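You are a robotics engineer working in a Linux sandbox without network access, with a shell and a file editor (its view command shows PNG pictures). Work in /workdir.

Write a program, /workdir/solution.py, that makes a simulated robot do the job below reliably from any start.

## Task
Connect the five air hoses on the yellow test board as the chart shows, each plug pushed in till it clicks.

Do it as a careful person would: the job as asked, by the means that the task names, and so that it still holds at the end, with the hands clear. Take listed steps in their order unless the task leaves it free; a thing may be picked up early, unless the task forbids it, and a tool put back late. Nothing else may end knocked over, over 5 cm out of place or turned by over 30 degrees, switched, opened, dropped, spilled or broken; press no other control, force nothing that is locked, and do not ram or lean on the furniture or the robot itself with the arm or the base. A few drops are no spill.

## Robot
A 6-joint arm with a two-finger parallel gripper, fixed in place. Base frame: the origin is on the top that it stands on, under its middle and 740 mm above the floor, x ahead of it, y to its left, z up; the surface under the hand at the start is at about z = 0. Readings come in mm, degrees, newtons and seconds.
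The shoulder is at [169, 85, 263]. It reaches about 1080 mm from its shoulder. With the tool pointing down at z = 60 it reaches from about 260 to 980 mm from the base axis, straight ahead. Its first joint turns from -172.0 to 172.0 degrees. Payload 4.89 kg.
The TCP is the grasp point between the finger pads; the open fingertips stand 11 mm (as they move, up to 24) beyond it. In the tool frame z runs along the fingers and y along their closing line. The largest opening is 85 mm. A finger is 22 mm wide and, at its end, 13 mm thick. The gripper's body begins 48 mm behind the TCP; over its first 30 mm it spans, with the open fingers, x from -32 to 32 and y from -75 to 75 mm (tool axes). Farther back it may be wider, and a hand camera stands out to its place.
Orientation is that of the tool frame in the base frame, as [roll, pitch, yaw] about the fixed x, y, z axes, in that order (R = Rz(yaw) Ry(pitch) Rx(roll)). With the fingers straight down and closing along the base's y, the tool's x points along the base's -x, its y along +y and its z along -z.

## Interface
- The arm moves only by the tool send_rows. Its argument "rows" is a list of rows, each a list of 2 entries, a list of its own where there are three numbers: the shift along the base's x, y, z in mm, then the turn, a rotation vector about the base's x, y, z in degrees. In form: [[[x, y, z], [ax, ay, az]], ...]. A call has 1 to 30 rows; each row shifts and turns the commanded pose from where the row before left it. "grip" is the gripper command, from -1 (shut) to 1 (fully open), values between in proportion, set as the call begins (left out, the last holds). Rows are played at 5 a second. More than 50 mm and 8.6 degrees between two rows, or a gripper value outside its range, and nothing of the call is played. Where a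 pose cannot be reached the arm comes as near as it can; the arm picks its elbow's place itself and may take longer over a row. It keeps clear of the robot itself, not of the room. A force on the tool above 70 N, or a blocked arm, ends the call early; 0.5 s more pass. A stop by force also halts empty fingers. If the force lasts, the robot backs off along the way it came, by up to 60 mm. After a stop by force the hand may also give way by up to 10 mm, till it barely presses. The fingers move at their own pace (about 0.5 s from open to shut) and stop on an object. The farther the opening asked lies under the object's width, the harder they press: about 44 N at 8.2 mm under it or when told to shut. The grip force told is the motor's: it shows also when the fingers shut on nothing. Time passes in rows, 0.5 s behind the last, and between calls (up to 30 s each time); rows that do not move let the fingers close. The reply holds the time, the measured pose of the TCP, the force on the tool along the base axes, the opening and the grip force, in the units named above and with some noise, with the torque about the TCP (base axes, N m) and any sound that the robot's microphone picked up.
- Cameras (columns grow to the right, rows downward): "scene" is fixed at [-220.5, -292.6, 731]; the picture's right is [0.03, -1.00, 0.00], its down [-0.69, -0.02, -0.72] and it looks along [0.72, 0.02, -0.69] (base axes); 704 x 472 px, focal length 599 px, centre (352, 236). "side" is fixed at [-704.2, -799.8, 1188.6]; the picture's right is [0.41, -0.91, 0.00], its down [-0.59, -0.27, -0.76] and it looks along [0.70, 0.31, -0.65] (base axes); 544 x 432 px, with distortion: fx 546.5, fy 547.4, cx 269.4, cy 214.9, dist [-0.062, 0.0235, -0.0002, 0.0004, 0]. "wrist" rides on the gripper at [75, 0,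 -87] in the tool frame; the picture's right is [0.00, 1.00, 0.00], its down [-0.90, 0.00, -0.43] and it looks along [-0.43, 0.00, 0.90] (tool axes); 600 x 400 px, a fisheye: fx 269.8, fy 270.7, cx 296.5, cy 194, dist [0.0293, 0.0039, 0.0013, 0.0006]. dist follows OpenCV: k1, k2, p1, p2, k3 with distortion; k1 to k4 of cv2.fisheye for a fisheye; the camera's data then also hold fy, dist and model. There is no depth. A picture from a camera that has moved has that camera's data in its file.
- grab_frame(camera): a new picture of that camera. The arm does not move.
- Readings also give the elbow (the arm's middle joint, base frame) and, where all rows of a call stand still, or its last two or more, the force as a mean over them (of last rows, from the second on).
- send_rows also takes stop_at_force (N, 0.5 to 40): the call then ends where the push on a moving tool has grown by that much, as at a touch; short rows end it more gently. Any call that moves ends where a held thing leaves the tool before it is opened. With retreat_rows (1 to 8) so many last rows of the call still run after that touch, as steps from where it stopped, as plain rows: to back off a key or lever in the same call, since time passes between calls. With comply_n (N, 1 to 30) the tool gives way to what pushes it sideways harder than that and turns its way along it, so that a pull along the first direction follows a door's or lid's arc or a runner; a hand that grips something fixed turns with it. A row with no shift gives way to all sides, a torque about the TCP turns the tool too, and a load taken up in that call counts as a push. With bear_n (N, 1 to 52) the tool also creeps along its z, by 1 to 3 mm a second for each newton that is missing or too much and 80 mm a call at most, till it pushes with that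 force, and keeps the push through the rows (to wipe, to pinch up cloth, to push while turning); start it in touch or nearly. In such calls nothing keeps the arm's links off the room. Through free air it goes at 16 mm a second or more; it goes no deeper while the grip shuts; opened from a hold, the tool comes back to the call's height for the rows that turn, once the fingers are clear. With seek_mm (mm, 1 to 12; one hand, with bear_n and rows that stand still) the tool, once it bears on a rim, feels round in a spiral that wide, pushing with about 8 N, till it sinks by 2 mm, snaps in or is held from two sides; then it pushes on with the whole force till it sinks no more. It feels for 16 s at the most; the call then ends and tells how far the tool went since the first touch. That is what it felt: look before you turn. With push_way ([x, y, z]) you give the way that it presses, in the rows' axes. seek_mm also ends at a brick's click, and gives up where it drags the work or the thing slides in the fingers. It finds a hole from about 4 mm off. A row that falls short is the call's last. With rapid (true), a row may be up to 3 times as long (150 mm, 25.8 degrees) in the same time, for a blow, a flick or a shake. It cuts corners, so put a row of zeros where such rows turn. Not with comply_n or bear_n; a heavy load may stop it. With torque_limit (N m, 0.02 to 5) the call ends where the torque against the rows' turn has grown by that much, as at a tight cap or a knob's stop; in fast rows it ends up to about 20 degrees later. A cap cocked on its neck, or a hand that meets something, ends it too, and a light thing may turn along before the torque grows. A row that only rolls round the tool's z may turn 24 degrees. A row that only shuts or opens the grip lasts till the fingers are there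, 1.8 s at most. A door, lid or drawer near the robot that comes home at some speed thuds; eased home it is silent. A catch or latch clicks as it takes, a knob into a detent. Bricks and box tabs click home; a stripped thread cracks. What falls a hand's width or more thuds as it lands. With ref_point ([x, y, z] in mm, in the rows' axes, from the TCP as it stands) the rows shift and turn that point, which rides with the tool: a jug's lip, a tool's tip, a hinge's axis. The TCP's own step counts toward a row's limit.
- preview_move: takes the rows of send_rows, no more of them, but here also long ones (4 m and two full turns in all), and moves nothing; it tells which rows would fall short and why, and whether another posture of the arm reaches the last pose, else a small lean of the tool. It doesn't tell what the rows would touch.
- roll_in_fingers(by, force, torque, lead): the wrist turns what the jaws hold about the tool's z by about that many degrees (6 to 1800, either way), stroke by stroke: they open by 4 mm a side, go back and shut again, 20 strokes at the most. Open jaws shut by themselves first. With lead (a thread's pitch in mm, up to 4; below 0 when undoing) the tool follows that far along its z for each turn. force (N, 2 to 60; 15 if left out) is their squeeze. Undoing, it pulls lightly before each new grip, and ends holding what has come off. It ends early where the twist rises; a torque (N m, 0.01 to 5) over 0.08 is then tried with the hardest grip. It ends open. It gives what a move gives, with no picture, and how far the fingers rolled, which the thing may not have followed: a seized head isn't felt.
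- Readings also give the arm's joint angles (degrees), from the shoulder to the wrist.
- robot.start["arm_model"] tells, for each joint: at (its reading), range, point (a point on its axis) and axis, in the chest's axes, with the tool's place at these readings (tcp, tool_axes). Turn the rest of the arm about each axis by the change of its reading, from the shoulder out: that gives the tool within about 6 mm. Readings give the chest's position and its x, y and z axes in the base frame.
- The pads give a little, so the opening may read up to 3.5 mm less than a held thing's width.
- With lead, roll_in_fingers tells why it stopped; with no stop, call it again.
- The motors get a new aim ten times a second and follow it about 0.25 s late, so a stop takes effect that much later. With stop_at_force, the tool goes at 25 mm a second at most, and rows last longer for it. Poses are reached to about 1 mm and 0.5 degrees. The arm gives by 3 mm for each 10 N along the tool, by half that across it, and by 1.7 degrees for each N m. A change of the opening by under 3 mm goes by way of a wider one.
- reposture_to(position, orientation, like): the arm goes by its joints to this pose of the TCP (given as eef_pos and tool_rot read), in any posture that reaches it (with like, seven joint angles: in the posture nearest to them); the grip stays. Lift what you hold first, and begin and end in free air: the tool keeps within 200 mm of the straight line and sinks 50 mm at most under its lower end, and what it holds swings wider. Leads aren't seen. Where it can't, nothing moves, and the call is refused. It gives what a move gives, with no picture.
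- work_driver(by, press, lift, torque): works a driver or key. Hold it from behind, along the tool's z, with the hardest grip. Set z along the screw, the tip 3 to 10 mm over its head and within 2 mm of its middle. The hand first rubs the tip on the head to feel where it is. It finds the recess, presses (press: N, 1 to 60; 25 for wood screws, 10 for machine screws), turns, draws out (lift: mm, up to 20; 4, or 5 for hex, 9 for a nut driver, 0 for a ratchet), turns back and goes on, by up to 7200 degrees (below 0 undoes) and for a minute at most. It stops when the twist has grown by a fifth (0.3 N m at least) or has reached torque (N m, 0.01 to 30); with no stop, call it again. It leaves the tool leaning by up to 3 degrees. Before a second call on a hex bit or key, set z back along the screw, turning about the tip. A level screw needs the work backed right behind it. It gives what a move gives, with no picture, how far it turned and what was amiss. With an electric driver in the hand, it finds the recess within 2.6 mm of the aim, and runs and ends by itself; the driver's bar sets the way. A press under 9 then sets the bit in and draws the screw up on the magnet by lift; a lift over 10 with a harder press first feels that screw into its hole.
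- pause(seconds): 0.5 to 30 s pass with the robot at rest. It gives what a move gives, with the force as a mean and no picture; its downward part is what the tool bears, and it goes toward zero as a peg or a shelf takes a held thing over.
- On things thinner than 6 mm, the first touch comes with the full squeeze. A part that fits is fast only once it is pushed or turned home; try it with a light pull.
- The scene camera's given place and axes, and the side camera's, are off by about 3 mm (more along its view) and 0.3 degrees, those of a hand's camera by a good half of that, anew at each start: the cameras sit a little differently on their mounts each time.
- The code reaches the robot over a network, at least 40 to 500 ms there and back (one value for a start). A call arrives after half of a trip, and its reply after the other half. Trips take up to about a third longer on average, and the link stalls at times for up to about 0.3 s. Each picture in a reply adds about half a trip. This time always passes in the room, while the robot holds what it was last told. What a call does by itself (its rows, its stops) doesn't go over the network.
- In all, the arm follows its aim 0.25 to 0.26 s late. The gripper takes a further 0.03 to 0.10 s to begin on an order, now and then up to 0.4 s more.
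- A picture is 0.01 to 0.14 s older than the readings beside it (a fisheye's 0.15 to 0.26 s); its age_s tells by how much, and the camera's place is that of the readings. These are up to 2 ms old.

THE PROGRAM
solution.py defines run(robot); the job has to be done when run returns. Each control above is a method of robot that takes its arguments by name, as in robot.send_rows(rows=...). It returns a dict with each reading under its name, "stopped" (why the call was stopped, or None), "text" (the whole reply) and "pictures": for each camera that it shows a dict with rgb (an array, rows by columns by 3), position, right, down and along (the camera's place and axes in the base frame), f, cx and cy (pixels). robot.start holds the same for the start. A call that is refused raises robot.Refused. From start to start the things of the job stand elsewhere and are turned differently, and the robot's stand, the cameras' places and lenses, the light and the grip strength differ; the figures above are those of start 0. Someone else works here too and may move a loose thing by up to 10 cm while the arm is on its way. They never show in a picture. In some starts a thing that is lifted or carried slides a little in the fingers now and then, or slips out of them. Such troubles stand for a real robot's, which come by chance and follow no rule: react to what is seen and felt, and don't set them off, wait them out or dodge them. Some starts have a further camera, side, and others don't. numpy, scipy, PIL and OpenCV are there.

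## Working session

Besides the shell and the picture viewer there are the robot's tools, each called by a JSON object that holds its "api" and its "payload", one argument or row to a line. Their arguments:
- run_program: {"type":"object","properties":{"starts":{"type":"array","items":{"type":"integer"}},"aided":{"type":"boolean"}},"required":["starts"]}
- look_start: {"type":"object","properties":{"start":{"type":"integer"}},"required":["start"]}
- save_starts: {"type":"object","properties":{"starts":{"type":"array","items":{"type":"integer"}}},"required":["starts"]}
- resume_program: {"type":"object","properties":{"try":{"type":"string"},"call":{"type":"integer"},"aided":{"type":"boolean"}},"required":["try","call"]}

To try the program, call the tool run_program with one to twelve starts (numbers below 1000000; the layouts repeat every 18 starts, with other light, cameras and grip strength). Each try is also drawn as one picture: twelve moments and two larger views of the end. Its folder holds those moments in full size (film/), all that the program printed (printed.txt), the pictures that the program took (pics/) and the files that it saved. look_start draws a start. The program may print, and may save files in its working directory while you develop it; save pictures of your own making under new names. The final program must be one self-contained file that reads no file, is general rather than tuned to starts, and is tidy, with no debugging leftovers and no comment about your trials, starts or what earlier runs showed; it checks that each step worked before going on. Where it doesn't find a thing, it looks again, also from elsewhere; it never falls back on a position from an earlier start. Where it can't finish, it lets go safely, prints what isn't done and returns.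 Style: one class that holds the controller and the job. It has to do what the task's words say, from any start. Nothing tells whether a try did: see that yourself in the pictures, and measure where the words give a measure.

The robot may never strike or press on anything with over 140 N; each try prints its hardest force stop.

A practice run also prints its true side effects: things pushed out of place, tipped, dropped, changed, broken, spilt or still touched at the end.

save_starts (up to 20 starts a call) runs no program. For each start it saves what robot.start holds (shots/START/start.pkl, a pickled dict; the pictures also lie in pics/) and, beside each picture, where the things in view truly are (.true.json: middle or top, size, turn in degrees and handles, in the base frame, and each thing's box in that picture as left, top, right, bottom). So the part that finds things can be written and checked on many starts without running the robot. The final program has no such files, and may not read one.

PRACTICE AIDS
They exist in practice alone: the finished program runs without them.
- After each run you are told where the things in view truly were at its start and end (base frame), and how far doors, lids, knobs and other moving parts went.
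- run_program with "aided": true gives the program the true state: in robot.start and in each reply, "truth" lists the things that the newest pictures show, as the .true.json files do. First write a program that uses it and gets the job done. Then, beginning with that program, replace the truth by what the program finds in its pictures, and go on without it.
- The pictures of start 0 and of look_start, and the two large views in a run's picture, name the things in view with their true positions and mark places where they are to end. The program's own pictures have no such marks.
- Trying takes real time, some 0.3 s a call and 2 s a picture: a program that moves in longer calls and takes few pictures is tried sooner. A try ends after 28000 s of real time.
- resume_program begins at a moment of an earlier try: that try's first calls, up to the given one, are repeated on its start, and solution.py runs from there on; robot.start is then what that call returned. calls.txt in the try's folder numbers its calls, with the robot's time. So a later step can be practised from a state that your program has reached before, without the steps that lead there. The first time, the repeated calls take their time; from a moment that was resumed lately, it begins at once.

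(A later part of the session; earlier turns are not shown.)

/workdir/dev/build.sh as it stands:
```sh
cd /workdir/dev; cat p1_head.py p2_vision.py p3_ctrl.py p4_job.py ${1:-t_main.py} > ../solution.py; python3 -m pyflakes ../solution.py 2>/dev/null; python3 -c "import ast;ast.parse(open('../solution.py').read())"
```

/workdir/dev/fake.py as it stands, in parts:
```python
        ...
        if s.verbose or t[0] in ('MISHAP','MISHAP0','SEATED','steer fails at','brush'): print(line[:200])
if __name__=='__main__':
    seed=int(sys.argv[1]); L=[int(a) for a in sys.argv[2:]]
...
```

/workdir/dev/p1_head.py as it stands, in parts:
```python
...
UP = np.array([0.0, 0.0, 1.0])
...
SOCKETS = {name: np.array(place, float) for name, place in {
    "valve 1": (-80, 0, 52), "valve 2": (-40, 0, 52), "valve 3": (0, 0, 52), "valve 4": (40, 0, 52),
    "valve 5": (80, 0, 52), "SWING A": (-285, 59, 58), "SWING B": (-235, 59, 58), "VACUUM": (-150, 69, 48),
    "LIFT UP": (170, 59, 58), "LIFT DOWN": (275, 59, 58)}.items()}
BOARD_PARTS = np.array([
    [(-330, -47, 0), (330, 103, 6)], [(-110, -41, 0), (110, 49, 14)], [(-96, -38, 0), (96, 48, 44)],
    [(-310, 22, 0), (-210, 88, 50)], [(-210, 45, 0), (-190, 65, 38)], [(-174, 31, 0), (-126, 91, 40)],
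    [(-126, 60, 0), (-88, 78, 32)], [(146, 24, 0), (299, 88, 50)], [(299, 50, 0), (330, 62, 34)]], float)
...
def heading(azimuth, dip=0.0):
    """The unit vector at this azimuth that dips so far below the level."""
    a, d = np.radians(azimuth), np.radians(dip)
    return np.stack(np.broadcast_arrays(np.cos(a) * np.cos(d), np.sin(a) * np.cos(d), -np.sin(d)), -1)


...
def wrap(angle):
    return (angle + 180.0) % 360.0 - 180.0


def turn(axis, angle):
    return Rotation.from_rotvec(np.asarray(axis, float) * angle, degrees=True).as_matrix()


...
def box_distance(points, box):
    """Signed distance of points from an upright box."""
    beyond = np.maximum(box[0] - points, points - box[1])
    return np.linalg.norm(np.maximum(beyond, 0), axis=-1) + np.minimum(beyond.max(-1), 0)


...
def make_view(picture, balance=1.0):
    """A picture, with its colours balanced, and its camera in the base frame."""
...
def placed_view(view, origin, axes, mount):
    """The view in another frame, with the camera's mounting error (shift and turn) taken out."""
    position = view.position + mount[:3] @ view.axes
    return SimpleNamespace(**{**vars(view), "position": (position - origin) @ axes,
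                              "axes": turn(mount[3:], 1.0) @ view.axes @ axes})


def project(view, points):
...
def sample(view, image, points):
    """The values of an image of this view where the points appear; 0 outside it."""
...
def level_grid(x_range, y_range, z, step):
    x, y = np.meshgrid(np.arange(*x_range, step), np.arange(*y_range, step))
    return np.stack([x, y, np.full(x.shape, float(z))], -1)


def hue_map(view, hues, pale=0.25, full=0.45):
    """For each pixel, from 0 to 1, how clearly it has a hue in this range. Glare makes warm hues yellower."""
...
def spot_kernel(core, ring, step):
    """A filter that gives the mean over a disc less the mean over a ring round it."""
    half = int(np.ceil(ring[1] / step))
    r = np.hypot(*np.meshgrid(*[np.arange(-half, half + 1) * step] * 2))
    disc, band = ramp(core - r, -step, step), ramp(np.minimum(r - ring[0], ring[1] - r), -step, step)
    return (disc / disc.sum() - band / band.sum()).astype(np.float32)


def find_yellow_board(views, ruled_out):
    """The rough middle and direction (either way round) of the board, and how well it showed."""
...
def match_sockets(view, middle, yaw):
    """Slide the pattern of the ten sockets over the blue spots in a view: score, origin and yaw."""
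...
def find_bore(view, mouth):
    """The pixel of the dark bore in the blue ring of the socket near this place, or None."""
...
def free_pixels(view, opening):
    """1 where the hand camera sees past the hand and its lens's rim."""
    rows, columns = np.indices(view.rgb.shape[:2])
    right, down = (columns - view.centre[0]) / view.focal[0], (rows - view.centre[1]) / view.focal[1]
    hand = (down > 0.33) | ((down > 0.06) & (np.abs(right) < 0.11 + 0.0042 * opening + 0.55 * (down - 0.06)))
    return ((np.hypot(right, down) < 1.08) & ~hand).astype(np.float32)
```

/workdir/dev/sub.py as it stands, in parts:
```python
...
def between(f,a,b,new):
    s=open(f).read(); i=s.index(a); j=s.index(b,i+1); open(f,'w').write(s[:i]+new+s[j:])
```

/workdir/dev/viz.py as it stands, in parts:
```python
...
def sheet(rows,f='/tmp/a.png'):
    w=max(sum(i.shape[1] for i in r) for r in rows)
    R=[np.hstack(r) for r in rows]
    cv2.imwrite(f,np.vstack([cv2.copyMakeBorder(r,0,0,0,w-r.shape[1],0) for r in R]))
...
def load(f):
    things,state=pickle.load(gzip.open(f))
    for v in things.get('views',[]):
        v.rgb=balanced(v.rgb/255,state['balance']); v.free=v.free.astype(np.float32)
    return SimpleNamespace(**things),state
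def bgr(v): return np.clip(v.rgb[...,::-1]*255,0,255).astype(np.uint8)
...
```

```bash
cd /workdir/dev; sh build.sh; cat p2_vision.py; head -20 ../runs/025_start50/log.txt; head -30 ../runs/025_start50/calls.txt | cut -c1-150; ls ../runs/025_start50/pics | head -40; ls ../runs/025_start19/pics | head -30
```

```text
def pixel_rays(view, pixels):
    """Unit sight lines through pixels of the fisheye."""
    xy = (np.asarray(pixels, float) - view.centre) / view.focal
    radius = np.maximum(np.linalg.norm(xy, axis=-1, keepdims=True), 1e-9)
    angle, k = radius, view.dist
    for _ in range(4):
        s = angle * angle
        angle = radius / (1 + s * (k[0] + s * (k[1] + s * (k[2] + s * k[3]))))
    return np.concatenate([xy / radius * np.sin(angle), np.cos(angle)], -1) @ view.axes


def board_pixels(view):
    """1 where the view shows the board, whose yellow is that of the yellow hose."""
    if "board" not in view.colours:
        rays = pixel_rays(view, np.indices(view.free.shape)[::-1].transpose(1, 2, 0))
        places = view.position + rays * ((view.position[2] - 5) / np.maximum(-rays[..., 2:], 1e-3))
        view.colours["board"] = (box_distance(places, BOARD_PARTS[0]) < 3).astype(np.float32)
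    return view.colours["board"]


def small_holes(mask, area):
    """1 in the holes of a mask that have fewer pixels than this."""
    _, labels, stats, _ = cv2.connectedComponentsWithStats((~mask).astype(np.uint8), connectivity=4)
    return (stats[labels, cv2.CC_STAT_AREA] < area) & ~mask


def colour_map(view, colour):
    """For each pixel, from 0 to 1, how clearly it has a hose's colour; spots of glare within it count too."""
    if colour not in view.colours:
        shown = hue_map(view, HUES[colour], 0.17, 0.35)
        shown[small_holes(shown > 0.9, 600) & (view.rgb.max(2) > 0.96)] = 1
        view.colours[colour] = shown
    return view.colours[colour]


def telling_pixels(view, colour):
    """1 where a hose of this colour would stand out if it were there."""
    return view.free * (1 - board_pixels(view)) if colour == "yellow" else view.free


def presence(views, colour, points):
    """For each point, from 0 to 1, how surely a hose of this colour is there: all views must agree."""
    least, seen = np.ones(points.shape[:-1]), np.zeros(points.shape[:-1], bool)
    for view in views:
        telling = sample(view, telling_pixels(view, colour), points) > 0.9
        least = np.where(telling, np.minimum(least, sample(view, colour_map(view, colour), points)), least)
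        seen |= telling
    return least * seen


def touched_volume(views, colour, centre, points):
    """For each set of points near a place: how many lie in, or just over, a hose of this colour."""
    step, low = 2.0, np.r_[centre[:2] - 44, max(centre[2] - 20, 3)]
    shape = np.array([45, 45, 20])
    taken = presence(views, colour, low + step * np.indices(shape).transpose(1, 2, 3, 0)) > 0.5
    cells = np.clip(np.round((points - 2 * UP - low) / step).astype(int), 0, shape - 1)
    return taken[cells[..., 0], cells[..., 1], cells[..., 2]].sum(-1)


def find_table_edge(views):
    """The y at which the table's colour ends in front of the board."""
    grid = level_grid((-200, 200), (-420, -120), 0, 3)
    colours = median_filter(np.concatenate([sample(view, view.rgb, grid) for view in views], 1), (11, 1, 1))
    seen = np.concatenate([sample(view, view.free, grid) > 0.99 for view in views], 1)
    jumps = np.minimum(np.linalg.norm(colours[2:] - colours[:-2], axis=-1), 0.25) * seen[2:] * seen[:-2]
    return float(grid[1 + jumps.sum(1).argmax(), 0, 1])


def body_rays(view, colour):
    """Sight lines to the patches of a colour that are as thick and as short as a plug's body."""
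    mask = colour_map(view, colour) * telling_pixels(view, colour) > 0.5
    depth = cv2.distanceTransform((mask | small_holes(mask, 120)).astype(np.uint8), cv2.DIST_L2, cv2.DIST_MASK_PRECISE)
    peaks = np.argwhere((depth == cv2.dilate(depth, np.ones((7, 7)))) & (depth > 1.9))
    scales = (view.position[2] - 15) / np.maximum(-pixel_rays(view, peaks[:, ::-1])[:, 2], 0.05) / view.focal[0]
    margin, middles = 60, set()
    padded = np.pad(depth, margin)
    for (row, column), scale in zip(peaks, scales):
        patch = padded[row:row + 2 * margin + 1, column:column + 2 * margin + 1]
        if 5.0 < depth[row, column] * scale < 13:
            labels = cv2.connectedComponents((patch > 0.75 * depth[row, column]).astype(np.uint8))[1]
            core = labels == labels[margin, margin]
            pixels = np.argwhere(core)[:, ::-1] + (column - margin, row - margin)
            if patch[core].max() == depth[row, column] and np.ptp(pixels, axis=0).max() * scale < 22:
                middles.add(tuple(pixels.mean(0)))
    return [pixel_rays(view, middle) for middle in sorted(middles)]


def body_shift(view, colour, centre, axis):
    """How far a plug lies along its axis from where it is thought to be, and how well it shows (up to 1)."""
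    step = 0.25
    sight = sight_line(view, centre)
    across = unit(np.cross(sight, axis))
    face = centre + BODY_HALF[1] * np.cross(across, axis)
    points = face + np.arange(-29, 29.1, step)[:, None, None] * axis + np.array([-1.5, 0, 1.5])[:, None] * across
    profile = 2 * sample(view, colour_map(view, colour), points).mean(1) - 1
    pattern = np.where(np.abs(np.arange(-16, 16.1, step)) < BODY_HALF[0] + 0.4, 1.0, -1.0)
    scores = np.correlate(profile, pattern) / len(pattern)
    shifts = np.arange(-13, 13.1, step)
    return shifts[scores > scores.max() - 0.02].mean() + 1.5 * np.tan(np.arcsin(sight @ axis)), scores.max()


def collar_rise(view, colour, mouth):
    """How far the plug in a socket stands above its seat, by its bare collar, and how well that shows (up to 1)."""
    step = 0.2
    front = unit((view.position - mouth) * (1, 1, 0))
    heights, sides = np.arange(-13, 23.1, step)[:, None, None], np.arange(-5, 5.1, step)[:, None]
    points = mouth + 4 * front + (COLLAR + heights) * UP + sides * np.cross(UP, front)
    image = 2 * sample(view, colour_map(view, colour), points) - 1
    pattern = np.outer(np.where(np.abs(np.arange(-9, 9.1, step)) < 4, -1, 1), np.ones(15)).astype(np.float32)
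    scores = cv2.matchTemplate(image, pattern, cv2.TM_CCORR) / pattern.size
    rows = np.nonzero(scores > scores.max() - 0.06)[0]
    return step * rows.mean() - 4, scores.max()


def plug_axes(azimuth, dip, roll):
    """A plug's axes as columns: toward its tip, then across its flats."""
    return Rotation.from_euler("ZYX", [azimuth, dip, roll], degrees=True).as_matrix()


def ray_gap(rays, offset, axes, half):
    """How far sight lines pass outside a box whose middle lies at this offset from the eye."""
    normals = unit(np.cross((rays @ axes)[:, None], np.eye(3)))
    return (np.abs(normals @ (offset @ axes)) - np.abs(normals) @ half).max(1)


def plug_gaps(view, rays, v):
    """For a plug's middle and angles: how far sight lines pass its body, its stub of hose and its metal parts."""
    axes = plug_axes(*v[3:6])

    def rod(start, end, radius):
        offset = v[:3] + axes[:, 0] * (start + end) / 2 - view.position
        return ray_gap(rays, offset, axes, np.array([(end - start) / 2 - radius, 0, 0])) - radius

    return (ray_gap(rays, v[:3] - view.position, axes, BODY_HALF - 2) - 2, rod(TAIL - 22, TAIL, HOSE_RADIUS),
            rod(TAIL, TIP, 4.0))


def plug_pixels(view, colour, v):
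    """The pixels round a plug that tell of its outline: their sight lines, their colour and their size."""
    scale = np.linalg.norm(v[:3] - view.position) / view.focal[0]
    reach = np.arange(-int(36 / scale), int(36 / scale) + 1, max(1, int(0.7 / scale)))
    pixels = np.round(project(view, v[:3])).astype(int) + np.stack(np.meshgrid(reach, reach), -1).reshape(-1, 2)
    pixels = pixels[((pixels >= 0) & (pixels < view.free.shape[::-1])).all(1)]
    at = (pixels[:, 1], pixels[:, 0])
    rays = pixel_rays(view, pixels)
    body, stub, metal = plug_gaps(view, rays, v)
    hidden = sum(colour_map(view, other)[at] for other in HUES if other not in (colour, "yellow")) > 0.3
    from_middle = np.linalg.norm(np.cross(rays, v[:3] - view.position), axis=1)
    stub_end = np.linalg.norm(np.cross(sight_line(view, v[:3]), plug_axes(*v[3:6])[:, 0])) * (12 - TAIL)
    useful = (body < 5) | ((np.minimum(stub, metal) < 4) & (from_middle < stub_end))
    useful &= (telling_pixels(view, colour)[at] > 0.5) & ~hidden & ~((metal < 0.5) & (body < 1))
    return rays[useful], colour_map(view, colour)[at][useful], scale


def aim_plug(views, colour, centre):
    """The azimuth and dip in which a plug points, from where its hose shows."""
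    angles = np.array(list(product(range(0, 360, 5), range(-24, 85, 6))), float)
    points = centre + heading(*angles.T)[:, None] * np.array([-23, -27, -31, -35, -15, 17])[:, None]
    weights = np.array([1, 1, 1, 0.5, -0.7, -0.7])
    score = sum(sample(view, cv2.blur(colour_map(view, colour), (3, 3)), points) @ weights for view in views)
    return angles[score.argmax()]


def fit_plug(views, colour, centre, angles=None):
    """Lay a plug's outline over its colour in several views."""
    views = [view for view in views if sample(view, view.free, centre) > 0.5]
    if len(views) < 2:
        return None
    v = np.r_[centre, np.r_[aim_plug(views, colour, centre), 0] if angles is None else angles, 0]
    for _ in range(3):
        patches = [plug_pixels(view, colour, v) for view in views]

        def misfits(change):
            w = v + change
            gaps = [np.minimum(*plug_gaps(view, rays, w)[:2]) - w[6] for view, (rays, _, _) in zip(views, patches)]
            return [(1 - np.tanh(gap / (0.3 + 0.6 * scale))) / 2 - seen
                    for gap, (_, seen, scale) in zip(gaps, patches)]

        def residuals(change):
            return np.concatenate(misfits(change) + [(v + change)[5:] / (25, 0.5), change[:5] / 30])

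        change = least_squares(residuals, np.zeros(7), x_scale=[1, 1, 1, 5, 5, 10, 0.5], max_nfev=8, ftol=1e-3).x
        errors = [np.sqrt(np.mean(error ** 2)) if len(error) > 20 else 1.0 for error in misfits(change)]
        v = v + change
    axis = heading(*v[3:5])
    behind = v[:3] + axis * np.arange(TAIL - 16, TAIL - 3, 2.0)[:, None]
    stub = np.mean([sample(view, colour_map(view, colour), behind) for view in views])
    sound = max(errors) < 0.3 and abs(v[6]) < 2 and stub > 0.4
    return SimpleNamespace(colour=colour, centre=v[:3], angles=v[3:6], axis=axis, sound=sound, bare=False, errors=errors, grow=v[6], stub=stub)


def find_plugs(views, colour):
    """The loose plugs of a colour that show in at least two views."""
    sightings = [(view, ray) for view in views for ray in body_rays(view, colour)]
    places = []
    for (first, a), (second, b) in combinations(sightings, 2):
        if first is second or a @ b > 0.99:
            continue
        s, t = np.linalg.lstsq(np.stack([a, -b], 1), second.position - first.position, rcond=None)[0]
        near, far = first.position + s * a, second.position + t * b
        place = (near + far) / 2
        fixed = (any(np.hypot(*(place - mouth)[:2]) < 10 for mouth in SOCKETS.values())
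                 or box_distance(place, BOARD_PARTS.transpose(1, 0, 2)).min() < 2)
        if np.linalg.norm(near - far) < 5 and 1 < place[2] < 75 and place[1] < 105 and not fixed:
            places.append((a @ b, place))
    plugs, tried = [], []
    for _, place in sorted(places, key=lambda entry: entry[0]):
        if all(np.linalg.norm(place - other) > 10 for other in tried):
            tried.append(place)
            plug = fit_plug(views, colour, place)
            if plug and plug.sound and all(np.linalg.norm(plug.centre - other.centre) > 10 for other in plugs):
                plugs.append(plug)
    return plugs


def trace_hose(views, plug, edge):
    """Points 5 mm apart along the hose of a plug: of many ways, the one that keeps best to its colour."""
    ridges = [cv2.GaussianBlur(cv2.morphologyEx(colour_map(view, plug.colour), cv2.MORPH_TOPHAT, np.ones((13, 13))),
                               (0, 0), 1.2) for view in views]
    bends = spread((0, 4, -4, 9, -9, 16, -16), (0, 7, -7, 16, -16)).T
    paths, angles, scores = (plug.centre + TAIL * plug.axis)[None, None], (plug.angles[:2] * (1, -1))[None], np.zeros(1)
    for _ in range(int(HOSE_LENGTH / 5)):
        parents = np.repeat(np.arange(len(paths)), len(bends))
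        angles = (angles[:, None] + bends).reshape(-1, 2)
        points = paths[parents, -1] + 5 * heading(angles[:, 0] + 180, angles[:, 1])
        sunk = (points[:, 2] < HOSE_RADIUS) & (points[:, 1] > edge)
        points[sunk, 2], angles[sunk, 1] = HOSE_RADIUS, 0
        seen = np.array([sample(view, view.free, points) for view in views])
        shown = np.array([sample(view, ridge, points) for view, ridge in zip(views, ridges)])
        scores = scores[parents] + ((shown * seen).sum(0) / (seen.sum(0) + 0.5)) ** 2
        scores -= np.tile((bends ** 2).sum(1) / 1500, len(paths)) + np.abs(points[:, 2]) / 600 + (angles[:, 1] / 100) ** 2
        order = np.argsort(-scores)
        cells = np.round(np.c_[points / (2, 2, 4), angles / (8, 20)])[order]
        kept = order[np.sort(np.unique(cells, axis=0, return_index=True)[1])[:250]]
        paths = np.concatenate([paths[parents[kept]], points[kept, None]], 1)
        angles, scores = angles[kept], scores[kept]
    return paths[0], scores[0] / paths.shape[1]


def find_hose(views, colour, edge):
    """The plugs of a loose hose that show, each told where the other end lies, and the line of that hose."""
    traces = [(*trace_hose(views, plug, edge), plug) for plug in find_plugs(views, colour)]
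    traces = sorted((trace for trace in traces if trace[1] > 0.08), key=lambda trace: -trace[1])[:2]
    plugs = [plug for _, _, plug in traces]
    for (line, _, plug), other in zip(traces, plugs[::-1]):
        plug.far_end = line[-1] if other is plug else other.centre
    return plugs, traces[0][0] if traces else None


def bare_stretches(colour, line):
    """Places near either end at which a hose itself may be pinched, told like plugs."""
    return [SimpleNamespace(colour=colour, centre=way[i] - 3 * UP, angles=(azimuth_of(axis), dip_of(axis)), bare=True,
                            far_end=way[-1])
            for way in (line, line[::-1]) for i in (5, 10, 15, 20) for axis in [way[i - 2] - way[i + 2]]]


def drag_harm(line, place, far_end, edge):
    """How ill it is to draw a hose out from under this line, which slides along that hose toward its far end."""
    i = np.linalg.norm(line - place, axis=1).argmin()
    side = unit(np.cross(line[min(i + 4, len(line) - 1)] - line[max(i - 4, 0)], UP))
    shift = ((far_end - place) @ side) * side
    over_edge = np.clip(edge + 35 - line[:, 1].min() - shift[1], 0, max(-2 * shift[1], 0))
    onto_board = np.clip(line[:, 1].max() + shift[1] - BOARD_PARTS[0, 0, 1], 0, max(shift[1], 0))
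    return 3 + np.linalg.norm(shift) / 5 + over_edge + onto_board / 2


def weakest_show(views, colour, stretch):
    """How well a hose shows, up to 1, at the spot of a stretch where it is most hidden."""
    side = unit(np.cross(stretch[-1] - stretch[0], UP))
    line = np.concatenate([np.linspace(start, end, 5) for start, end in zip(stretch, stretch[1:])])
    points = line[:, None] + np.arange(-1.5, 1.6, 0.5)[:, None] * side
    shows = [sample(view, colour_map(view, colour), points).max(1).min() for view in views
             if sample(view, view.free, line).min() > 0.9]
    return np.mean(shows) if shows else 0.0


def find_crossings(views, lines):
    """The places where one hose lies on another."""
    crossings = []
    for (first, a), (second, b) in combinations(lines.items(), 2):
        gaps = cdist(a[:, :2], b[:, :2])
        count, labels = cv2.connectedComponents((gaps < 6).astype(np.uint8))
        for label in range(1, count):
            i, j = np.nonzero(labels == label)
            stretches = a[max(i.min() - 1, 0):i.max() + 2], b[max(j.min() - 1, 0):j.max() + 2]
            lead = weakest_show(views, first, stretches[0]) - weakest_show(views, second, stretches[1])
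            if gaps[i, j].min() < 3.8:
                upper, lower = (first, second) if lead + (a[i, 2].mean() - b[j, 2].mean()) / 15 > 0 else (second, first)
                crossings.append(SimpleNamespace(upper=upper, lower=lower, place=a[i].mean(0), votes=(round(abs(float(lead)), 1), round(float((a[i, 2].mean() - b[j, 2].mean()) * np.sign(lead))))))
    return crossings
[25] MISHAP RuntimeError("too few of the board's sockets could be seen")
[48] calibration 22 0.3 [31.38, 485.76, 0.24] 89.79 [-2.01, -3.23, -2.67, 0.41, 0.09, -0.36]
[62] grasps yellow[76, -231, 7]=6 green[-319, -70, 7]=inf green[16, 62, 54]=infy orange[-116, -213, 7]=2 orange[257, -145, 7]=2 red[116, -63, 7]=64 red[-239, -199, 7]=2 blue[-316, -153, 7]=2
[62] MISHAP0 forced pinch green [-57.47, -3.28, 49.96] [37.05, -5.61] 3.82 [61, 49, 11, 9, 4, 18, 4, 16]
[62] CHOSE green aside bare
[93] hold 5.2 22.1 [-5.66, -0.0, 25.52] 79.61
[93] lane 6.48 [505.0, -119.0, 4.0] 180
[93] steer 28.55 [30, 30, 30, 45, 45, 60, 75, 90, 105, 120, 135, 165, 180, 180, 180, 180, 180, 180] 21.9
[128] grasps yellow[75, -232, 7]=6 green[-13, -118, 17]=6 green[364, -128, 7]=4 orange[-116, -214, 7]=2 orange[257, -145, 7]=31g red[-240, -199, 7]=2 red[116, -63, 7]=64 blue[-317, -153, 7]=2
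[128] moves  {'yellow'} r-240a=44 r-240=72 g364a=101 g-13a=103 r116a=106 y75=132 y>o r>y y>b b>o r>b
[128] CHOSE red aside 
[156]  plug [-244.2, -205.2, 7.8] [200.0, 0.0, 4.0] [0.13, 0.14, 0.11] 0.46 1.0 true off [-2.3, -5.0, -1.0, 2.6, -2.9]
[156] grasp 2.04 {}
[163] hold 14.0 21.7 [-4.43, -0.0, 21.43] 42.1
[163] lane 11.93 [105.0, -95.0, 4.0] 180
[163] steer 13.38 [195, 195, 195, 195, 195, 195, 195, 195, 195, 195, 195, 180, 180, 180, 180, 180, 180, 180] 16.5
[194] grasps yellow[77, -232, 7]=6 green[48, -92, 7]=27 green[420, -136, 7]=9 orange[-116, -213, 7]=2 orange[256, -145, 7]=2 red[57, -150, 7]=21o red[-319, -92, 7]=2 blue[63, -197, 7]=50yo blue[-316, -153, 7]=2
[194] moves  {'yellow'} r-319a=73 r-319=75 r57a=92 r57=94 y77=115 b-316a=117 y>o r>y y>b b>o
[194] CHOSE red aside 
[224]  plug [-325.1, -98.6, 6.7] [174.0, 2.0, -6.0] [0.15, 0.15, 0.13] 0.64 1.0 true off [-1.7, -4.8, 0.1, 3.6, -0.9]
1 1.5 s send_rows
2 4.7 s send_rows
3 4.9 s grab_frame
4 7.8 s send_rows
5 8.0 s grab_frame
6 10.5 s send_rows
7 10.6 s grab_frame
8 13.1 s send_rows
9 13.3 s grab_frame
10 15.9 s send_rows
11 16.2 s grab_frame
12 23.1 s send_rows
13 24.6 s send_rows
14 24.8 s grab_frame
15 25.2 s grab_frame
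16 26.4 s send_rows
17 27.6 s send_rows
18 30.1 s send_rows
19 32.3 s send_rows
20 32.5 s grab_frame
21 35.5 s send_rows
22 35.6 s grab_frame
23 38.1 s send_rows
24 38.3 s grab_frame
25 40.8 s send_rows
26 41.0 s grab_frame
27 44.2 s send_rows
28 44.4 s grab_frame
29 48.1 s send_rows
30 48.2 s grab_frame
000_scene.json
000_scene.png
000_side.json
000_side.png
000_wrist.json
000_wrist.png
003_wrist.json
003_wrist.png
006_wrist.json
006_wrist.png
008_wrist.json
008_wrist.png
011_wrist.json
011_wrist.png
013_wrist.json
013_wrist.png
017_wrist.json
017_wrist.png
018_scene.json
018_scene.png
024_wrist.json
024_wrist.png
026_wrist.json
026_wrist.png
029_wrist.json
029_wrist.png
031_wrist.json
031_wrist.png
034_wrist.json
034_wrist.png
036_wrist.json
036_wrist.png
039_wrist.json
039_wrist.png
041_wrist.json
041_wrist.png
043_wrist.json
043_wrist.png
046_wrist.json
046_wrist.png
000_scene.json
000_scene.png
000_side.json
000_side.png
000_wrist.json
000_wrist.png
004_wrist.json
004_wrist.png
007_wrist.json
007_wrist.png
009_wrist.json
009_wrist.png
012_wrist.json
012_wrist.png
014_wrist.json
014_wrist.png
018_wrist.json
018_wrist.png
019_scene.json
019_scene.png
025_wrist.json
025_wrist.png
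028_wrist.json
028_wrist.png
030_wrist.json
030_wrist.png
033_wrist.json
033_wrist.png
035_wrist.json
035_wrist.png
```

```bash
cd /workdir/dev; cat > o34.py <<'E'
from viz import *
import json,os,sys
def pic(f):
    d=json.load(open(f.replace('.png','.json'))); d['rgb']=cv2.imread(f)[...,::-1]; return d
def calib_pics(run):
    fs=sorted(glob.glob(f'../runs/{run}/pics/*_wrist.png'))
    return fs[1:7]
def first_guess(run):
    st=[pic(f) for f in glob.glob(f'../runs/{run}/pics/000_s*.png')]
    score,middle,yaw=find_yellow_board([make_view(p) for p in st],[])
    fs=calib_pics(run)
    v=make_view(pic(fs[0])); v.free=free_pixels(v,26)
    score,origin,yaw=match_sockets(v,middle,yaw)
    axes=turn(UP,yaw)
    table=sample(placed_view(v,origin,axes,np.zeros(6)),v.rgb,level_grid((-300,300),(-200,-60),0,5))
    bal=1/np.median(table/(table.mean(-1,keepdims=True)+1e-3),(0,1))
    vs=[]
    for f in fs[1:]:
        w=make_view(pic(f),bal); w.free=free_pixels(w,26); vs.append(w)
    return score,origin,yaw,v,vs
if __name__=='__main__':
    run=sys.argv[1]
    score,origin,yaw,v,vs=first_guess(run)
    print(score,origin,yaw)
    ims=[]
    for w in [v]+vs:
        p=placed_view(w,origin,turn(UP,yaw),np.zeros(6)); im=bgr(p).copy()
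        for m in SOCKETS.values():
            cv2.circle(im,tuple(project(p,m).round().astype(int)),1,(0,0,255),-1)
            b=find_bore(p,m)
            if b is not None: cv2.circle(im,tuple(b.round().astype(int)),1,(0,255,0),-1)
        ims.append(im)
    sheet([ims[:3],ims[3:]])
E
python3 o34.py 025_start50; grep -h calibration ../runs/02[345]*/log.txt
```

```text
2.7105233669281006 [-107.  402.    0.] 276.8
[22] calibration 29 0.11 [29.1, 479.34, 0.16] 90.01 [2.22, 0.59, -1.68, -0.04, -0.01, 0.25]
[26] calibration 28 0.08 [730.15, 120.06, -0.07] -0.02 [-1.87, 1.32, -2.07, 0.1, 0.14, -0.04]
[21] calibration 29 0.08 [29.32, 479.91, -0.42] 90.03 [1.59, 1.47, 0.36, 0.15, -0.0, 0.08]
[20] calibration 30 0.08 [480.0, -128.59, -0.29] -0.01 [0.93, 0.32, -2.02, 0.01, 0.17, -0.0]
[21] calibration 31 0.08 [28.9, 480.75, 0.13] 89.93 [2.73, -0.35, -0.46, 0.06, 0.02, -0.24]
[24] calibration 29 0.09 [28.69, 480.28, -0.11] 89.98 [0.71, -0.57, -0.72, 0.22, 0.01, 0.14]
[20] calibration 30 0.06 [779.87, 70.86, 0.0] -0.04 [-1.3, 0.42, 2.29, 0.12, -0.01, -0.13]
[28] calibration 29 0.07 [28.98, 479.35, -0.41] 89.96 [1.28, 1.68, 0.39, 0.03, -0.02, -0.3]
[21] calibration 28 0.1 [480.15, -128.93, -0.21] -0.02 [-0.47, -0.51, -1.14, 0.13, 0.01, -0.07]
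[55] calibration 29 0.08 [479.89, -128.65, -0.02] 0.01 [0.63, 0.17, -5.58, 0.14, -0.07, -0.0]
[20] calibration 30 0.1 [780.46, 71.12, 0.01] -0.04 [-0.63, 0.12, 0.91, 0.1, -0.14, 0.0]
[26] calibration 30 0.09 [28.66, 480.3, -0.5] 89.98 [0.61, 0.02, -0.19, 0.12, -0.11, -0.17]
[23] calibration 31 0.07 [730.03, 121.55, 0.3] -0.03 [0.9, -0.08, -0.71, 0.12, -0.11, -0.08]
[21] calibration 30 0.08 [480.76, -128.73, -0.3] -0.0 [1.61, 1.25, 0.11, 0.27, 0.03, 0.0]
[48] calibration 22 0.3 [31.38, 485.76, 0.24] 89.79 [-2.01, -3.23, -2.67, 0.41, 0.09, -0.36]
[22] calibration 28 0.09 [29.32, 479.04, -0.05] 89.91 [0.54, -0.61, 5.45, 0.15, -0.02, -0.09]
```

View /tmp/a.png

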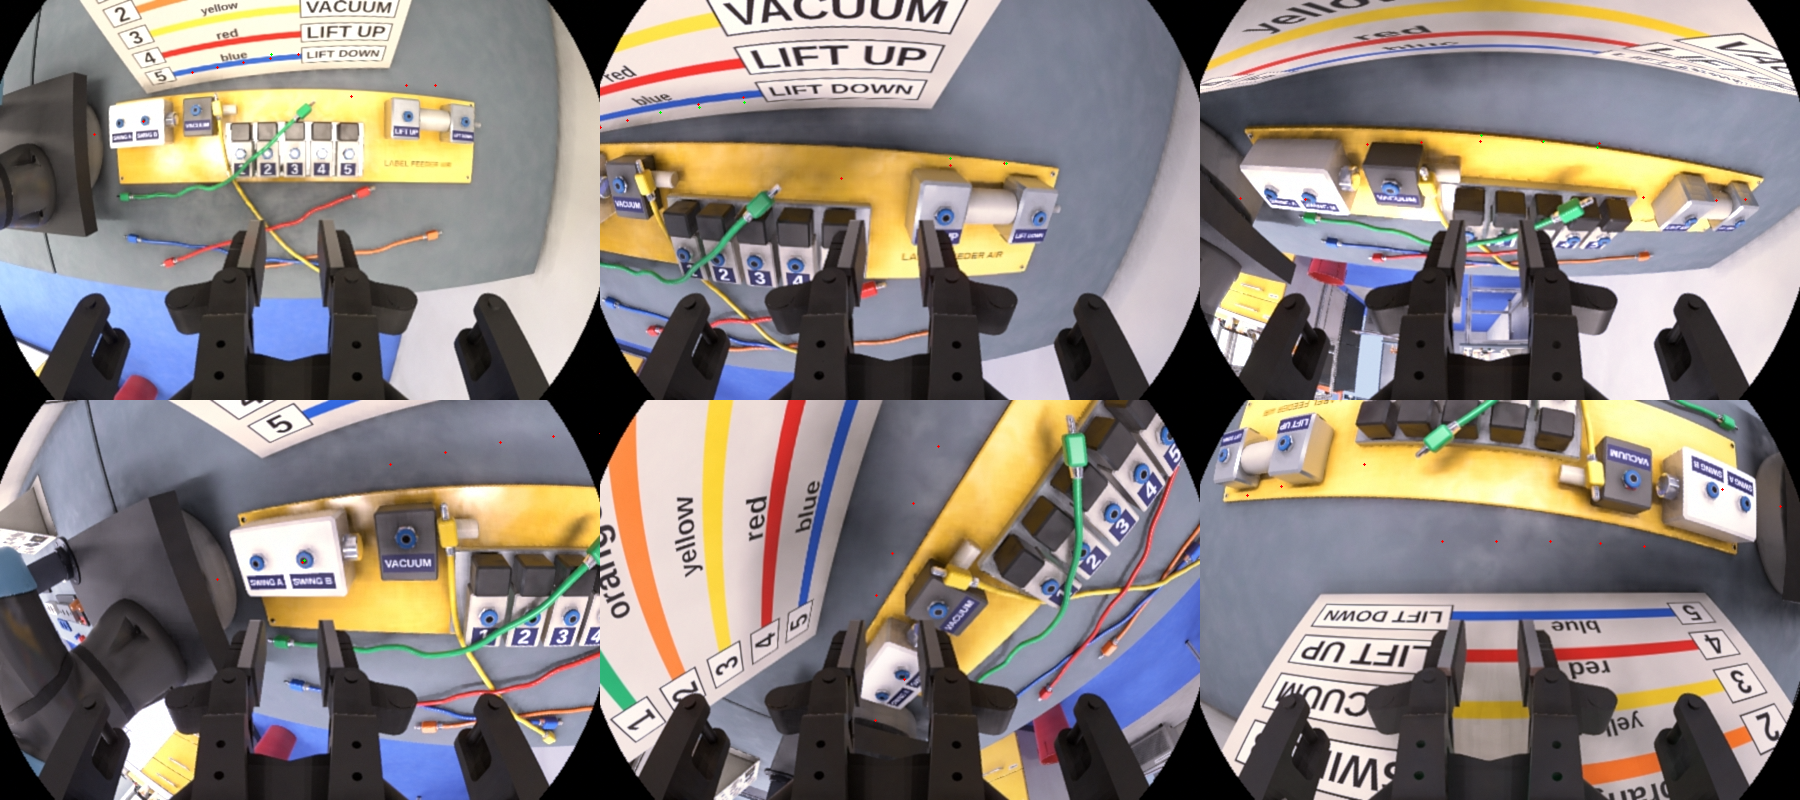

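```bash
cd /workdir/dev; cat sub.py; python3 - <<'E'
from sub import *
between('p1_head.py','def match_sockets','def find_bore','''def slide_pattern(view, image, points, weights, middle, yaws, step, reach, kernel=None):
    """Slide and turn a pattern of points over an image of a view till it shows best: score, origin and yaw."""
    half = reach + int(np.linalg.norm(points, axis=1).max() / step) + 2
    span = (-half * step, (half + 0.5) * step)
    levels = {z: sample(view, image, level_grid(span, span, z, step) + middle) for z in set(points[:, 2])}
    if kernel is not None:
        levels = {z: np.clip(cv2.filter2D(level, -1, kernel), 0, 0.5) for z, level in levels.items()}
    best = (-np.inf, middle, yaws[0])
    for yaw in yaws:
        cells = np.round(points @ turn(UP, yaw).T / step).astype(int) + half
        total = sum(weight * levels[z][row - reach:row + reach + 1, column - reach:column + reach + 1]
                    for (column, row, _), z, weight in zip(cells, points[:, 2], weights))
        row, column = np.unravel_index(total.argmax(), total.shape)
        if total[row, column] > best[0]:
            best = (float(total[row, column]), middle + np.array([column - reach, row - reach, 0]) * step, yaw)
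    return best


def match_board(view, middle, yaw):
    """Lay the board's plate and blocks over the yellow in a view from above: score (up to 1), origin and yaw."""
    points = level_grid((-356, 357), (-72, 129), BOARD_PARTS[0, 1, 2], 8.0).reshape(-1, 3)
    for low, high in BOARD_PARTS[1:]:
        points[((points > low) & (points < high))[:, :2].all(1), 2] = high[2]
    yellow = box_distance(points - UP, BOARD_PARTS[0]) < 0
    weights = np.where(yellow, 1 / yellow.sum(), -1 / (~yellow).sum())
    yaws = np.add.outer([yaw, yaw + 180], np.arange(-10, 10.1, 1.0)).ravel()
    return slide_pattern(view, cv2.blur(hue_map(view, (32, 64), 0.15, 0.3), (3, 3)), points, weights, middle, yaws, 3.0, 40)


def match_sockets(view, origin, yaw):
    """Lay the pattern of the ten sockets over the blue spots near where they should be: score, origin and yaw."""
    return slide_pattern(view, hue_map(view, (195, 226), 0.12, 0.35), np.array(list(SOCKETS.values())),
                         np.ones(len(SOCKETS)), origin, yaw + np.arange(-2, 2.1, 0.2), 1.0, 12,
                         spot_kernel(6.5, (9.5, 13), 1.0))


''')
E
sh build.sh
cat > o35.py <<'E'
from o34 import *
import time,re
for d in sorted(glob.glob('../runs/0*_start*')):
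    run=d.split('/')[-1]
    if int(run[:3])<int(sys.argv[1]) or not os.path.exists(d+'/log.txt'): continue
    L=[l for l in open(d+'/log.txt') if 'calibration' in l]
    if not L: continue
    m=re.search(r'\] calibration \S+ \S+ (\[.*?\]) (\S+)',L[0]); 
    if not m: continue
    o=np.array(eval(m[1])); y=float(m[2])
    st=[pic(f) for f in glob.glob(f'{d}/pics/000_s*.png')]
    s0,middle,yaw=find_yellow_board([make_view(p) for p in st],[])
    fs=calib_pics(run)
    v=make_view(pic(fs[0])); v.free=free_pixels(v,26)
    t=time.time()
    s1,o1,y1=match_board(v,middle,yaw)
    import solution
    sp=solution.slide_pattern
    solution.slide_pattern=lambda a,b,c,dd,e,ys,*r: sp(a,b,c,dd,e,[q for q in ys if abs(wrap(q-y1))>90],*r)
    sf=match_board(v,middle,yaw)[0]
    solution.slide_pattern=sp
    s2,o2,y2=match_sockets(v,o1,y1)
    A=turn(UP,y)
    print(run,f'{s0:.2f}',((middle-o)@A)[:2].round(),round(wrap(2*(yaw-y))/2),f'| {s1:.2f} flip {sf:.2f}',((o1-o)@A)[:2].round(),round(wrap(y1-y),1),f'| {s2:.2f}',((o2-o)@A)[:2].round(),round(wrap(y2-y),1),round(time.time()-t,1))
E
python3 o35.py 10
```

```text
def sub(f,*pairs):
    s=open(f).read()
    for a,b in pairs:
        assert s.count(a)==1,(f,a,s.count(a))
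        s=s.replace(a,b)
    open(f,'w').write(s)
def between(f,a,b,new):
    s=open(f).read(); i=s.index(a); j=s.index(b,i+1); open(f,'w').write(s[:i]+new+s[j:])Traceback (most recent call last):
  File "/workdir/dev/o35.py", line 12, in <module>
    s0,middle,yaw=find_yellow_board([make_view(p) for p in st],[])
                  ~~~~~~~~~~~~~~~~~^^^^^^^^^^^^^^^^^^^^^^^^^^^^^^^
  File "/workdir/solution.py", line 300, in find_yellow_board
    score = cv2.filter2D(yellow, -1, kernel.astype(np.float32)) * possible
            ~~~~~~~~~~~~~~~~~~~~~~~~~~~~~~~~~~~~~~~~~~~~~~~~~~~~^~~~~~~~~~
ValueError: operands could not be broadcast together with shapes (4,1) (260,260) 
```

```bash
cd /workdir/dev; sed -i "s|    s0,middle,yaw=find_yellow_board(\[make_view(p) for p in st\],\[\])|    if not st: continue\n&|" o35.py; python3 o35.py 10
```

```text
014_start1 0.92 [10. 19.] 0 | 0.72 flip 0.40 [1. 1.] -0.0 | 2.90 [ 0. -0.] 0.4 2.0
014_start10 1.02 [-1. 29.] 0 | 0.70 flip 0.45 [5. 5.] -0.0 | 3.01 [3. 1.] -0.0 2.2
014_start3 0.89 [20. 20.] 0 | 0.66 flip 0.37 [-1.  2.] 0.0 | 2.50 [ 0. -2.] -0.6 1.9
015_start1 0.92 [10. 19.] 0 | 0.72 flip 0.40 [1. 1.] -0.0 | 2.88 [0. 1.] 0.8 2.1
016_start3 0.89 [20. 20.] 0 | 0.66 flip 0.38 [-1.  2.] 0.1 | 2.51 [ 0. -3.] -0.3 2.0
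017_start0 0.92 [20. 29.] 0 | 0.71 flip 0.44 [-1. -1.] 0.0 | 2.91 [0. 1.] 0.4 2.1
017_start2 0.95 [10. 19.] 0 | 0.73 flip 0.44 [-2.  1.] -0.0 | 2.63 [-1.  0.] -0.0 2.0
017_start4 0.91 [ 0. 19.] 0 | 0.75 flip 0.49 [0. 1.] 0.0 | 3.52 [ 0. -1.] 0.4 1.9
018_start0 0.92 [20. 29.] 0 | 0.71 flip 0.44 [-1. -1.] 0.1 | 2.93 [ 1. -0.] 0.4 2.1
018_start4 0.91 [ 0. 19.] 0 | 0.74 flip 0.49 [0. 1.] 0.0 | 3.54 [ 0. -1.] 0.4 1.6
019_start1 0.92 [10. 19.] 0 | 0.72 flip 0.40 [1. 1.] -0.0 | 2.88 [1. 1.] 0.4 1.9
019_start11 1.07 [-10.  20.] 0 | 0.72 flip 0.40 [2. 2.] 0.0 | 2.45 [1. 1.] 0.0 1.7
019_start5 0.97 [10. 20.] 0 | 0.73 flip 0.40 [-2.  2.] -0.0 | 2.50 [-0. -1.] 0.4 1.7
019_start6 1.01 [29. 30.] 0 | 0.73 flip 0.40 [2. 3.] -0.0 | 3.43 [ 2. -0.] -0.4 1.7
019_start7 1.07 [10. 20.] 0 | 0.68 flip 0.36 [1. 2.] -0.0 | 2.59 [1. 1.] -0.2 2.0
019_start9 0.98 [11. 28.] 0 | 0.70 flip 0.41 [2. 4.] 0.0 | 2.69 [2. 1.] 0.4 1.9
020_start0 0.92 [20. 29.] 0 | 0.71 flip 0.43 [-1. -1.] 0.0 | 2.88 [ 1. -0.] 0.4 1.9
020_start1 0.92 [10. 19.] 0 | 0.73 flip 0.40 [1. 1.] -0.0 | 2.89 [ 0. -0.] 0.4 2.1
020_start11 1.07 [-10.  20.] 0 | 0.72 flip 0.39 [2. 2.] 0.0 | 2.52 [ 2. -1.] -0.4 2.1
020_start6 1.01 [29. 30.] 0 | 0.73 flip 0.40 [2. 3.] -0.0 | 3.43 [ 2. -0.] -0.4 2.0
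021_start12 0.98 [-10.  19.] 0 | 0.73 flip 0.41 [ 5. -2.] 0.1 | 3.89 [ 3. -2.] -0.2 1.9
021_start13 1.03 [ 9. 29.] 0 | 0.69 flip 0.40 [0. 2.] -0.0 | 2.85 [0. 1.] -0.2 1.7
021_start14 0.68 [-0. 28.] 0 | 0.71 flip 0.44 [-0.  4.] 0.0 | 2.72 [ 1. -1.] 0.4 1.8
021_start15 1.00 [-11.   9.] 0 | 0.69 flip 0.40 [-2.  3.] 0.0 | 2.50 [-4.  1.] 0.4 1.7
021_start16 1.03 [-10.  19.] 0 | 0.70 flip 0.40 [2. 7.] 0.1 | 3.07 [1. 3.] 0.2 1.6
021_start17 0.88 [10. 29.] 0 | 0.71 flip 0.42 [-2.  5.] 0.1 | 3.53 [-1.  2.] 0.5 1.8
021_start8 0.82 [ 9. 29.] 0 | 0.70 flip 0.42 [-3.  5.] 0.0 | 2.51 [-1. -1.] -0.2 1.9
021_start9 0.98 [11. 28.] 0 | 0.70 flip 0.41 [2. 4.] 0.0 | 2.69 [2. 0.] 0.4 2.2
022_start8 0.82 [ 9. 29.] 0 | 0.69 flip 0.42 [-3.  5.] 0.0 | 2.52 [-1.  2.] -0.6 2.2
024_start20 1.04 [11. 29.] 0 | 0.71 flip 0.44 [-1.  5.] -0.0 | 3.21 [-2.  0.] 0.4 1.8
024_start22 0.88 [10. 30.] 0 | 0.74 flip 0.48 [-2. -3.] 0.0 | 3.89 [-3. -1.] -0.2 2.0
024_start26 0.87 [10. 19.] 0 | 0.71 flip 0.41 [-2.  4.] -0.0 | 2.50 [0. 0.] -0.2 1.9
024_start27 0.55 [-0. 19.] 0 | 0.69 flip 0.39 [-0.  4.] 0.0 | 2.39 [ 1. -0.] 0.0 2.2
024_start32 1.10 [ 9. 29.] 0 | 0.68 flip 0.43 [3. 5.] 0.1 | 2.73 [5. 1.] 0.5 2.1
024_start33 1.02 [-10.  29.] 0 | 0.72 flip 0.44 [-1.  2.] 0.0 | 3.16 [-1.  1.] 0.4 2.1
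024_start34 0.89 [ 0. 29.] 0 | 0.52 flip 0.21 [0. 2.] 0.0 | 3.07 [-2. -4.] -0.6 2.0
024_start35 1.09 [11. 29.] 0 | 0.71 flip 0.43 [-4.  5.] 0.0 | 3.05 [-1.  2.] 0.4 2.1
025_start18 0.97 [10. 29.] 0 | 0.67 flip 0.39 [-2.  5.] 0.0 | 2.61 [ 1. -2.] 0.4 1.8
025_start19 1.02 [10. 29.] 0 | 0.69 flip 0.39 [1. 5.] -0.0 | 2.39 [ 2. -0.] -0.0 1.8
025_start28 0.97 [-10.  29.] 0 | 0.71 flip 0.42 [2. 2.] 0.0 | 2.53 [ 3. -1.] 0.0 2.1
025_start38 0.87 [10. 29.] 0 | 0.72 flip 0.45 [ 4. -1.] 0.0 | 4.00 [ 1. -1.] 0.4 1.9
025_start40 1.03 [-0. 18.] 0 | 0.74 flip 0.44 [3. 0.] 0.0 | 3.80 [1. 1.] -0.2 1.8
025_start45 1.00 [ 9. 29.] 0 | 0.71 flip 0.41 [ 3. -1.] 0.0 | 2.52 [ 1. -2.] 0.4 1.9
025_start50 1.04 [-6. 21.] 0 | 0.70 flip 0.43 [-9.  3.] 0.2 | 2.52 [-9.  0.] 0.0 2.0
025_start51 0.96 [21.  9.] 0 | 0.69 flip 0.42 [-3.  3.] 0.1 | 3.22 [-1.  1.] 0.5 1.8
```

```bash
cd /workdir/dev; python3 - <<'E'
from sub import *
between('p1_head.py','def find_bore','def free_pixels','''def find_bore(view, mouth, radius):
    """The pixel of the dark bore in the blue ring of a socket that lies within a radius of this place, or None."""
    step = 0.25
    grid = level_grid((-radius - 6.5, radius + 6.6), (-radius - 6.5, radius + 6.6), 0, step)
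    if sample(view, view.free, mouth + grid[::16, ::16]).min() < 0.5:
        return None
    rgb = sample(view, view.rgb, mouth + grid)
    blueness = (rgb[..., 2] - rgb[..., 0]) / (rgb[..., 2] + rgb[..., 0] + 0.08)
    score = cv2.filter2D(blueness, -1, -spot_kernel(3.2, (4.3, 6.0), step))
    score[np.hypot(grid[..., 0], grid[..., 1]) > radius] = 0
    if score.max() < 0.1:
        return None
    weight = np.maximum(score - 0.85 * score.max(), 0)
    return project(view, mouth + (grid * weight[..., None]).sum((0, 1)) / weight.sum())


def fit_sockets(views, origin, yaw):
    """Fix the board and the hand camera's mounting by the bores: origin, yaw, mounting and the misses in pixels."""
    def placed(view, v):
        return placed_view(view, v[:3], turn(UP, v[3]), v[4:])

    def misses(v):
        return np.reshape([project(placed(view, v), mouth) - pixel for view, mouth, pixel in marks], (-1, 2))

    def misfit(v):
        return np.r_[misses(v).ravel() / 0.3, v[2] / 0.5, v[4:7] / (2.0, 2.0, 3.0), v[7:] / 0.2]

    fit = np.r_[origin, yaw, np.zeros(6)]
    for radius, tolerance in ((11.0, 8.0), (8.0, 4.0), (5.0, 2.0), (4.0, 2.0)):
        marks = [(view, mouth, find_bore(placed(view, fit), mouth, radius)) for view in views
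                 for mouth in SOCKETS.values() if np.linalg.norm(placed(view, fit).position - mouth) < 300]
        marks = [mark for mark in marks if mark[2] is not None]
        fit = least_squares(misfit, fit, loss="cauchy", f_scale=tolerance, ftol=1e-5).x
    return fit[:3], fit[3], fit[4:], np.linalg.norm(misses(fit), axis=1)


''')
E
sh build.sh
cat > o36.py <<'E'
from o34 import *
import time,re
rng=np.random.default_rng(int(sys.argv[2]))
for d in sorted(glob.glob('../runs/0*_start*'))[int(sys.argv[2])%2::2]:
    run=d.split('/')[-1]
    if int(run[:3])<int(sys.argv[1]) or not os.path.exists(d+'/log.txt'): continue
    L=[l for l in open(d+'/log.txt') if 'calibration' in l]
    if not L: continue
    m=re.search(r'\] calibration \S+ \S+ (\[.*?\]) (\S+) (\[.*\])',L[0]); 
    if not m: continue
    o=np.array(eval(m[1])); y=float(m[2]); mt=np.array(eval(m[3]))
    st=[pic(f) for f in glob.glob(f'{d}/pics/000_s*.png')]
    if not st: continue
    fs=calib_pics(run)
    if run in('025_start50','025_start19'): fs=sorted(glob.glob(f'{d}/pics/*_wrist.png'))[7:13]
    v=make_view(pic(fs[0])); axes=turn(UP,y)
    table=sample(placed_view(v,o,axes,np.zeros(6)),v.rgb,level_grid((-300,300),(-200,-60),0,5))
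    bal=1/np.median(table/(table.mean(-1,keepdims=True)+1e-3),(0,1))
    vs=[]
    for f in fs[1:]:
        w=make_view(pic(f),bal); w.free=free_pixels(w,26); vs.append(w)
    t=time.time()
    o0,y0,m0,miss=fit_sockets(vs,o,y)
    out=[]
    for k in range(3):
        do=heading(rng.uniform(0,360))*7; dy=rng.choice([-.8,.8]); dm=rng.normal(size=3)*(1.5,1.5,4)
        ws=[SimpleNamespace(**{**vars(w),'position':w.position+dm@w.axes}) for w in vs]
        o1,y1,m1,ms=fit_sockets(ws,o0*(1,1,0)+do,y0+dy)
        out.append(f'{np.linalg.norm(o1-o0):.1f}/{(ms<0.7).sum()}')
    print(run,(o0-o).round(1),round(y0-y,2),m0.round(1),len(miss),(miss<0.7).sum(),np.median(miss).round(2),out,round((time.time()-t)/4,1))
E
(python3 o36.py 21 0 > /tmp/c0 & python3 o36.py 21 1 > /tmp/c1; wait); cat /tmp/c0 /tmp/c1
```

```text
021_start12 [-0.  0.  0.] -0.0 [ 3.8  0.5 -3.   0.2  0.   0.1] 30 30 0.11 ['0.0/30', '0.0/30', '0.0/30'] 0.6
021_start14 [-0. -0.  0.] -0.0 [-1.4  0.1 -2.1  0.1 -0.1 -0.1] 30 29 0.18 ['0.0/29', '0.0/29', '0.0/29'] 0.5
021_start16 [-0.  0.  0.] -0.01 [ 0.2 -0.7 -2.5 -0.2 -0.1  0.1] 31 31 0.14 ['0.0/31', '0.0/31', '0.0/31'] 0.5
021_start8 [-0.  0. -0.] 0.0 [ 1.4 -0.7  1.9  0.2 -0.1  0.1] 31 31 0.13 ['0.0/31', '0.0/31', '0.0/31'] 0.4
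022_start8 [-0.  0. -0.] -0.0 [ 1.4 -0.7  1.9  0.2 -0.1  0.1] 31 31 0.17 ['0.0/31', '0.0/31', '0.0/31'] 0.5
024_start20 [0. 0. 0.] 0.0 [ 2.3  0.6 -1.7 -0.  -0.   0.3] 30 30 0.18 ['0.0/30', '0.0/30', '0.0/30'] 0.6
024_start26 [ 0. -0. -0.] -0.01 [ 1.5  1.5  0.4  0.1 -0.   0.1] 30 30 0.13 ['0.0/30', '0.0/30', '0.0/30'] 0.6
024_start32 [-0. -0. -0.] 0.0 [ 2.7 -0.3 -0.5  0.1  0.  -0.2] 31 30 0.15 ['0.0/30', '0.0/30', '0.0/30'] 0.6
024_start34 [ 0.  0. -0.] 0.0 [-1.3  0.4  2.3  0.1 -0.  -0.1] 30 30 0.12 ['0.0/30', '0.0/30', '0.0/30'] 0.7
025_start18 [-0. -0. -0.] -0.01 [-0.5 -0.5 -1.2  0.1  0.  -0.1] 29 29 0.16 ['0.0/29', '0.0/29', '0.0/29'] 0.6
025_start28 [-0.  0.  0.] -0.0 [-0.6  0.1  0.9  0.1 -0.1  0. ] 30 29 0.22 ['0.0/29', '0.0/29', '0.0/29'] 0.7
025_start40 [ 0. -0.  0.] 0.0 [ 0.9 -0.1 -0.7  0.1 -0.1 -0.1] 31 31 0.13 ['0.0/31', '0.0/31', '0.0/31'] 0.6
025_start50 [-2.5 -4.9 -0.1] 0.21 [ 2.3 -0.2 -1.5 -0.  -0.2 -0.2] 30 29 0.18 ['0.0/29', '0.0/29', '0.0/29'] 0.6
021_start13 [-0. -0. -0.] 0.0 [ 0.1 -0.4 -3.   0.   0.1  0.2] 31 31 0.28 ['0.0/31', '0.0/31', '0.0/31'] 0.5
021_start15 [ 0.  0. -0.] -0.0 [ 1.5  0.3  0.6  0.1  0.  -0.1] 30 29 0.15 ['0.0/29', '0.0/29', '0.0/29'] 0.4
021_start17 [-0.   0.   0.1] 0.0 [ 0.1  0.2 -0.9  0.2 -0.1  0. ] 31 31 0.17 ['0.0/31', '0.0/31', '0.0/31'] 0.5
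021_start9 [ 0.   0.1 -0.1] 0.0 [ 1.8 -0.8  0.7  0.   0.  -0. ] 29 29 0.13 ['0.0/29', '0.0/29', '0.0/29'] 0.5
024_start22 [ 0. -0.  0.] 0.0 [-1.9  1.3 -2.1  0.1  0.1 -0. ] 29 29 0.14 ['0.0/29', '0.0/29', '0.0/29'] 0.4
024_start27 [ 0. -0.  0.] 0.0 [ 0.9  0.3 -2.   0.   0.2 -0. ] 30 30 0.18 ['0.0/30', '0.0/30', '0.0/30'] 0.5
024_start33 [-0. -0. -0.] -0.01 [ 0.7 -0.7 -0.7  0.3  0.   0.1] 30 30 0.17 ['0.0/30', '0.0/30', '0.0/30'] 0.6
024_start35 [-0. -0. -0.] 0.0 [ 1.3  1.7  0.4  0.  -0.  -0.3] 29 29 0.12 ['0.0/29', '0.0/29', '0.0/29'] 0.7
025_start19 [-0. -0.  0.] -0.0 [ 0.6  0.2 -5.6  0.1 -0.1 -0. ] 29 29 0.14 ['0.0/29', '0.0/29', '0.0/29'] 0.6
025_start38 [-0.  0.  0.] -0.0 [ 0.6  0.  -0.2  0.1 -0.1 -0.2] 30 30 0.18 ['0.0/30', '0.0/30', '0.0/30'] 0.6
025_start45 [-0. -0. -0.] -0.0 [1.6 1.2 0.1 0.3 0.  0. ] 30 29 0.15 ['0.0/29', '0.0/29', '0.0/29'] 0.6
025_start51 [-0. -0. -0.] 0.0 [ 0.5 -0.6  5.5  0.2 -0.  -0.1] 28 28 0.15 ['0.0/28', '0.0/28', '0.0/28'] 0.6
```

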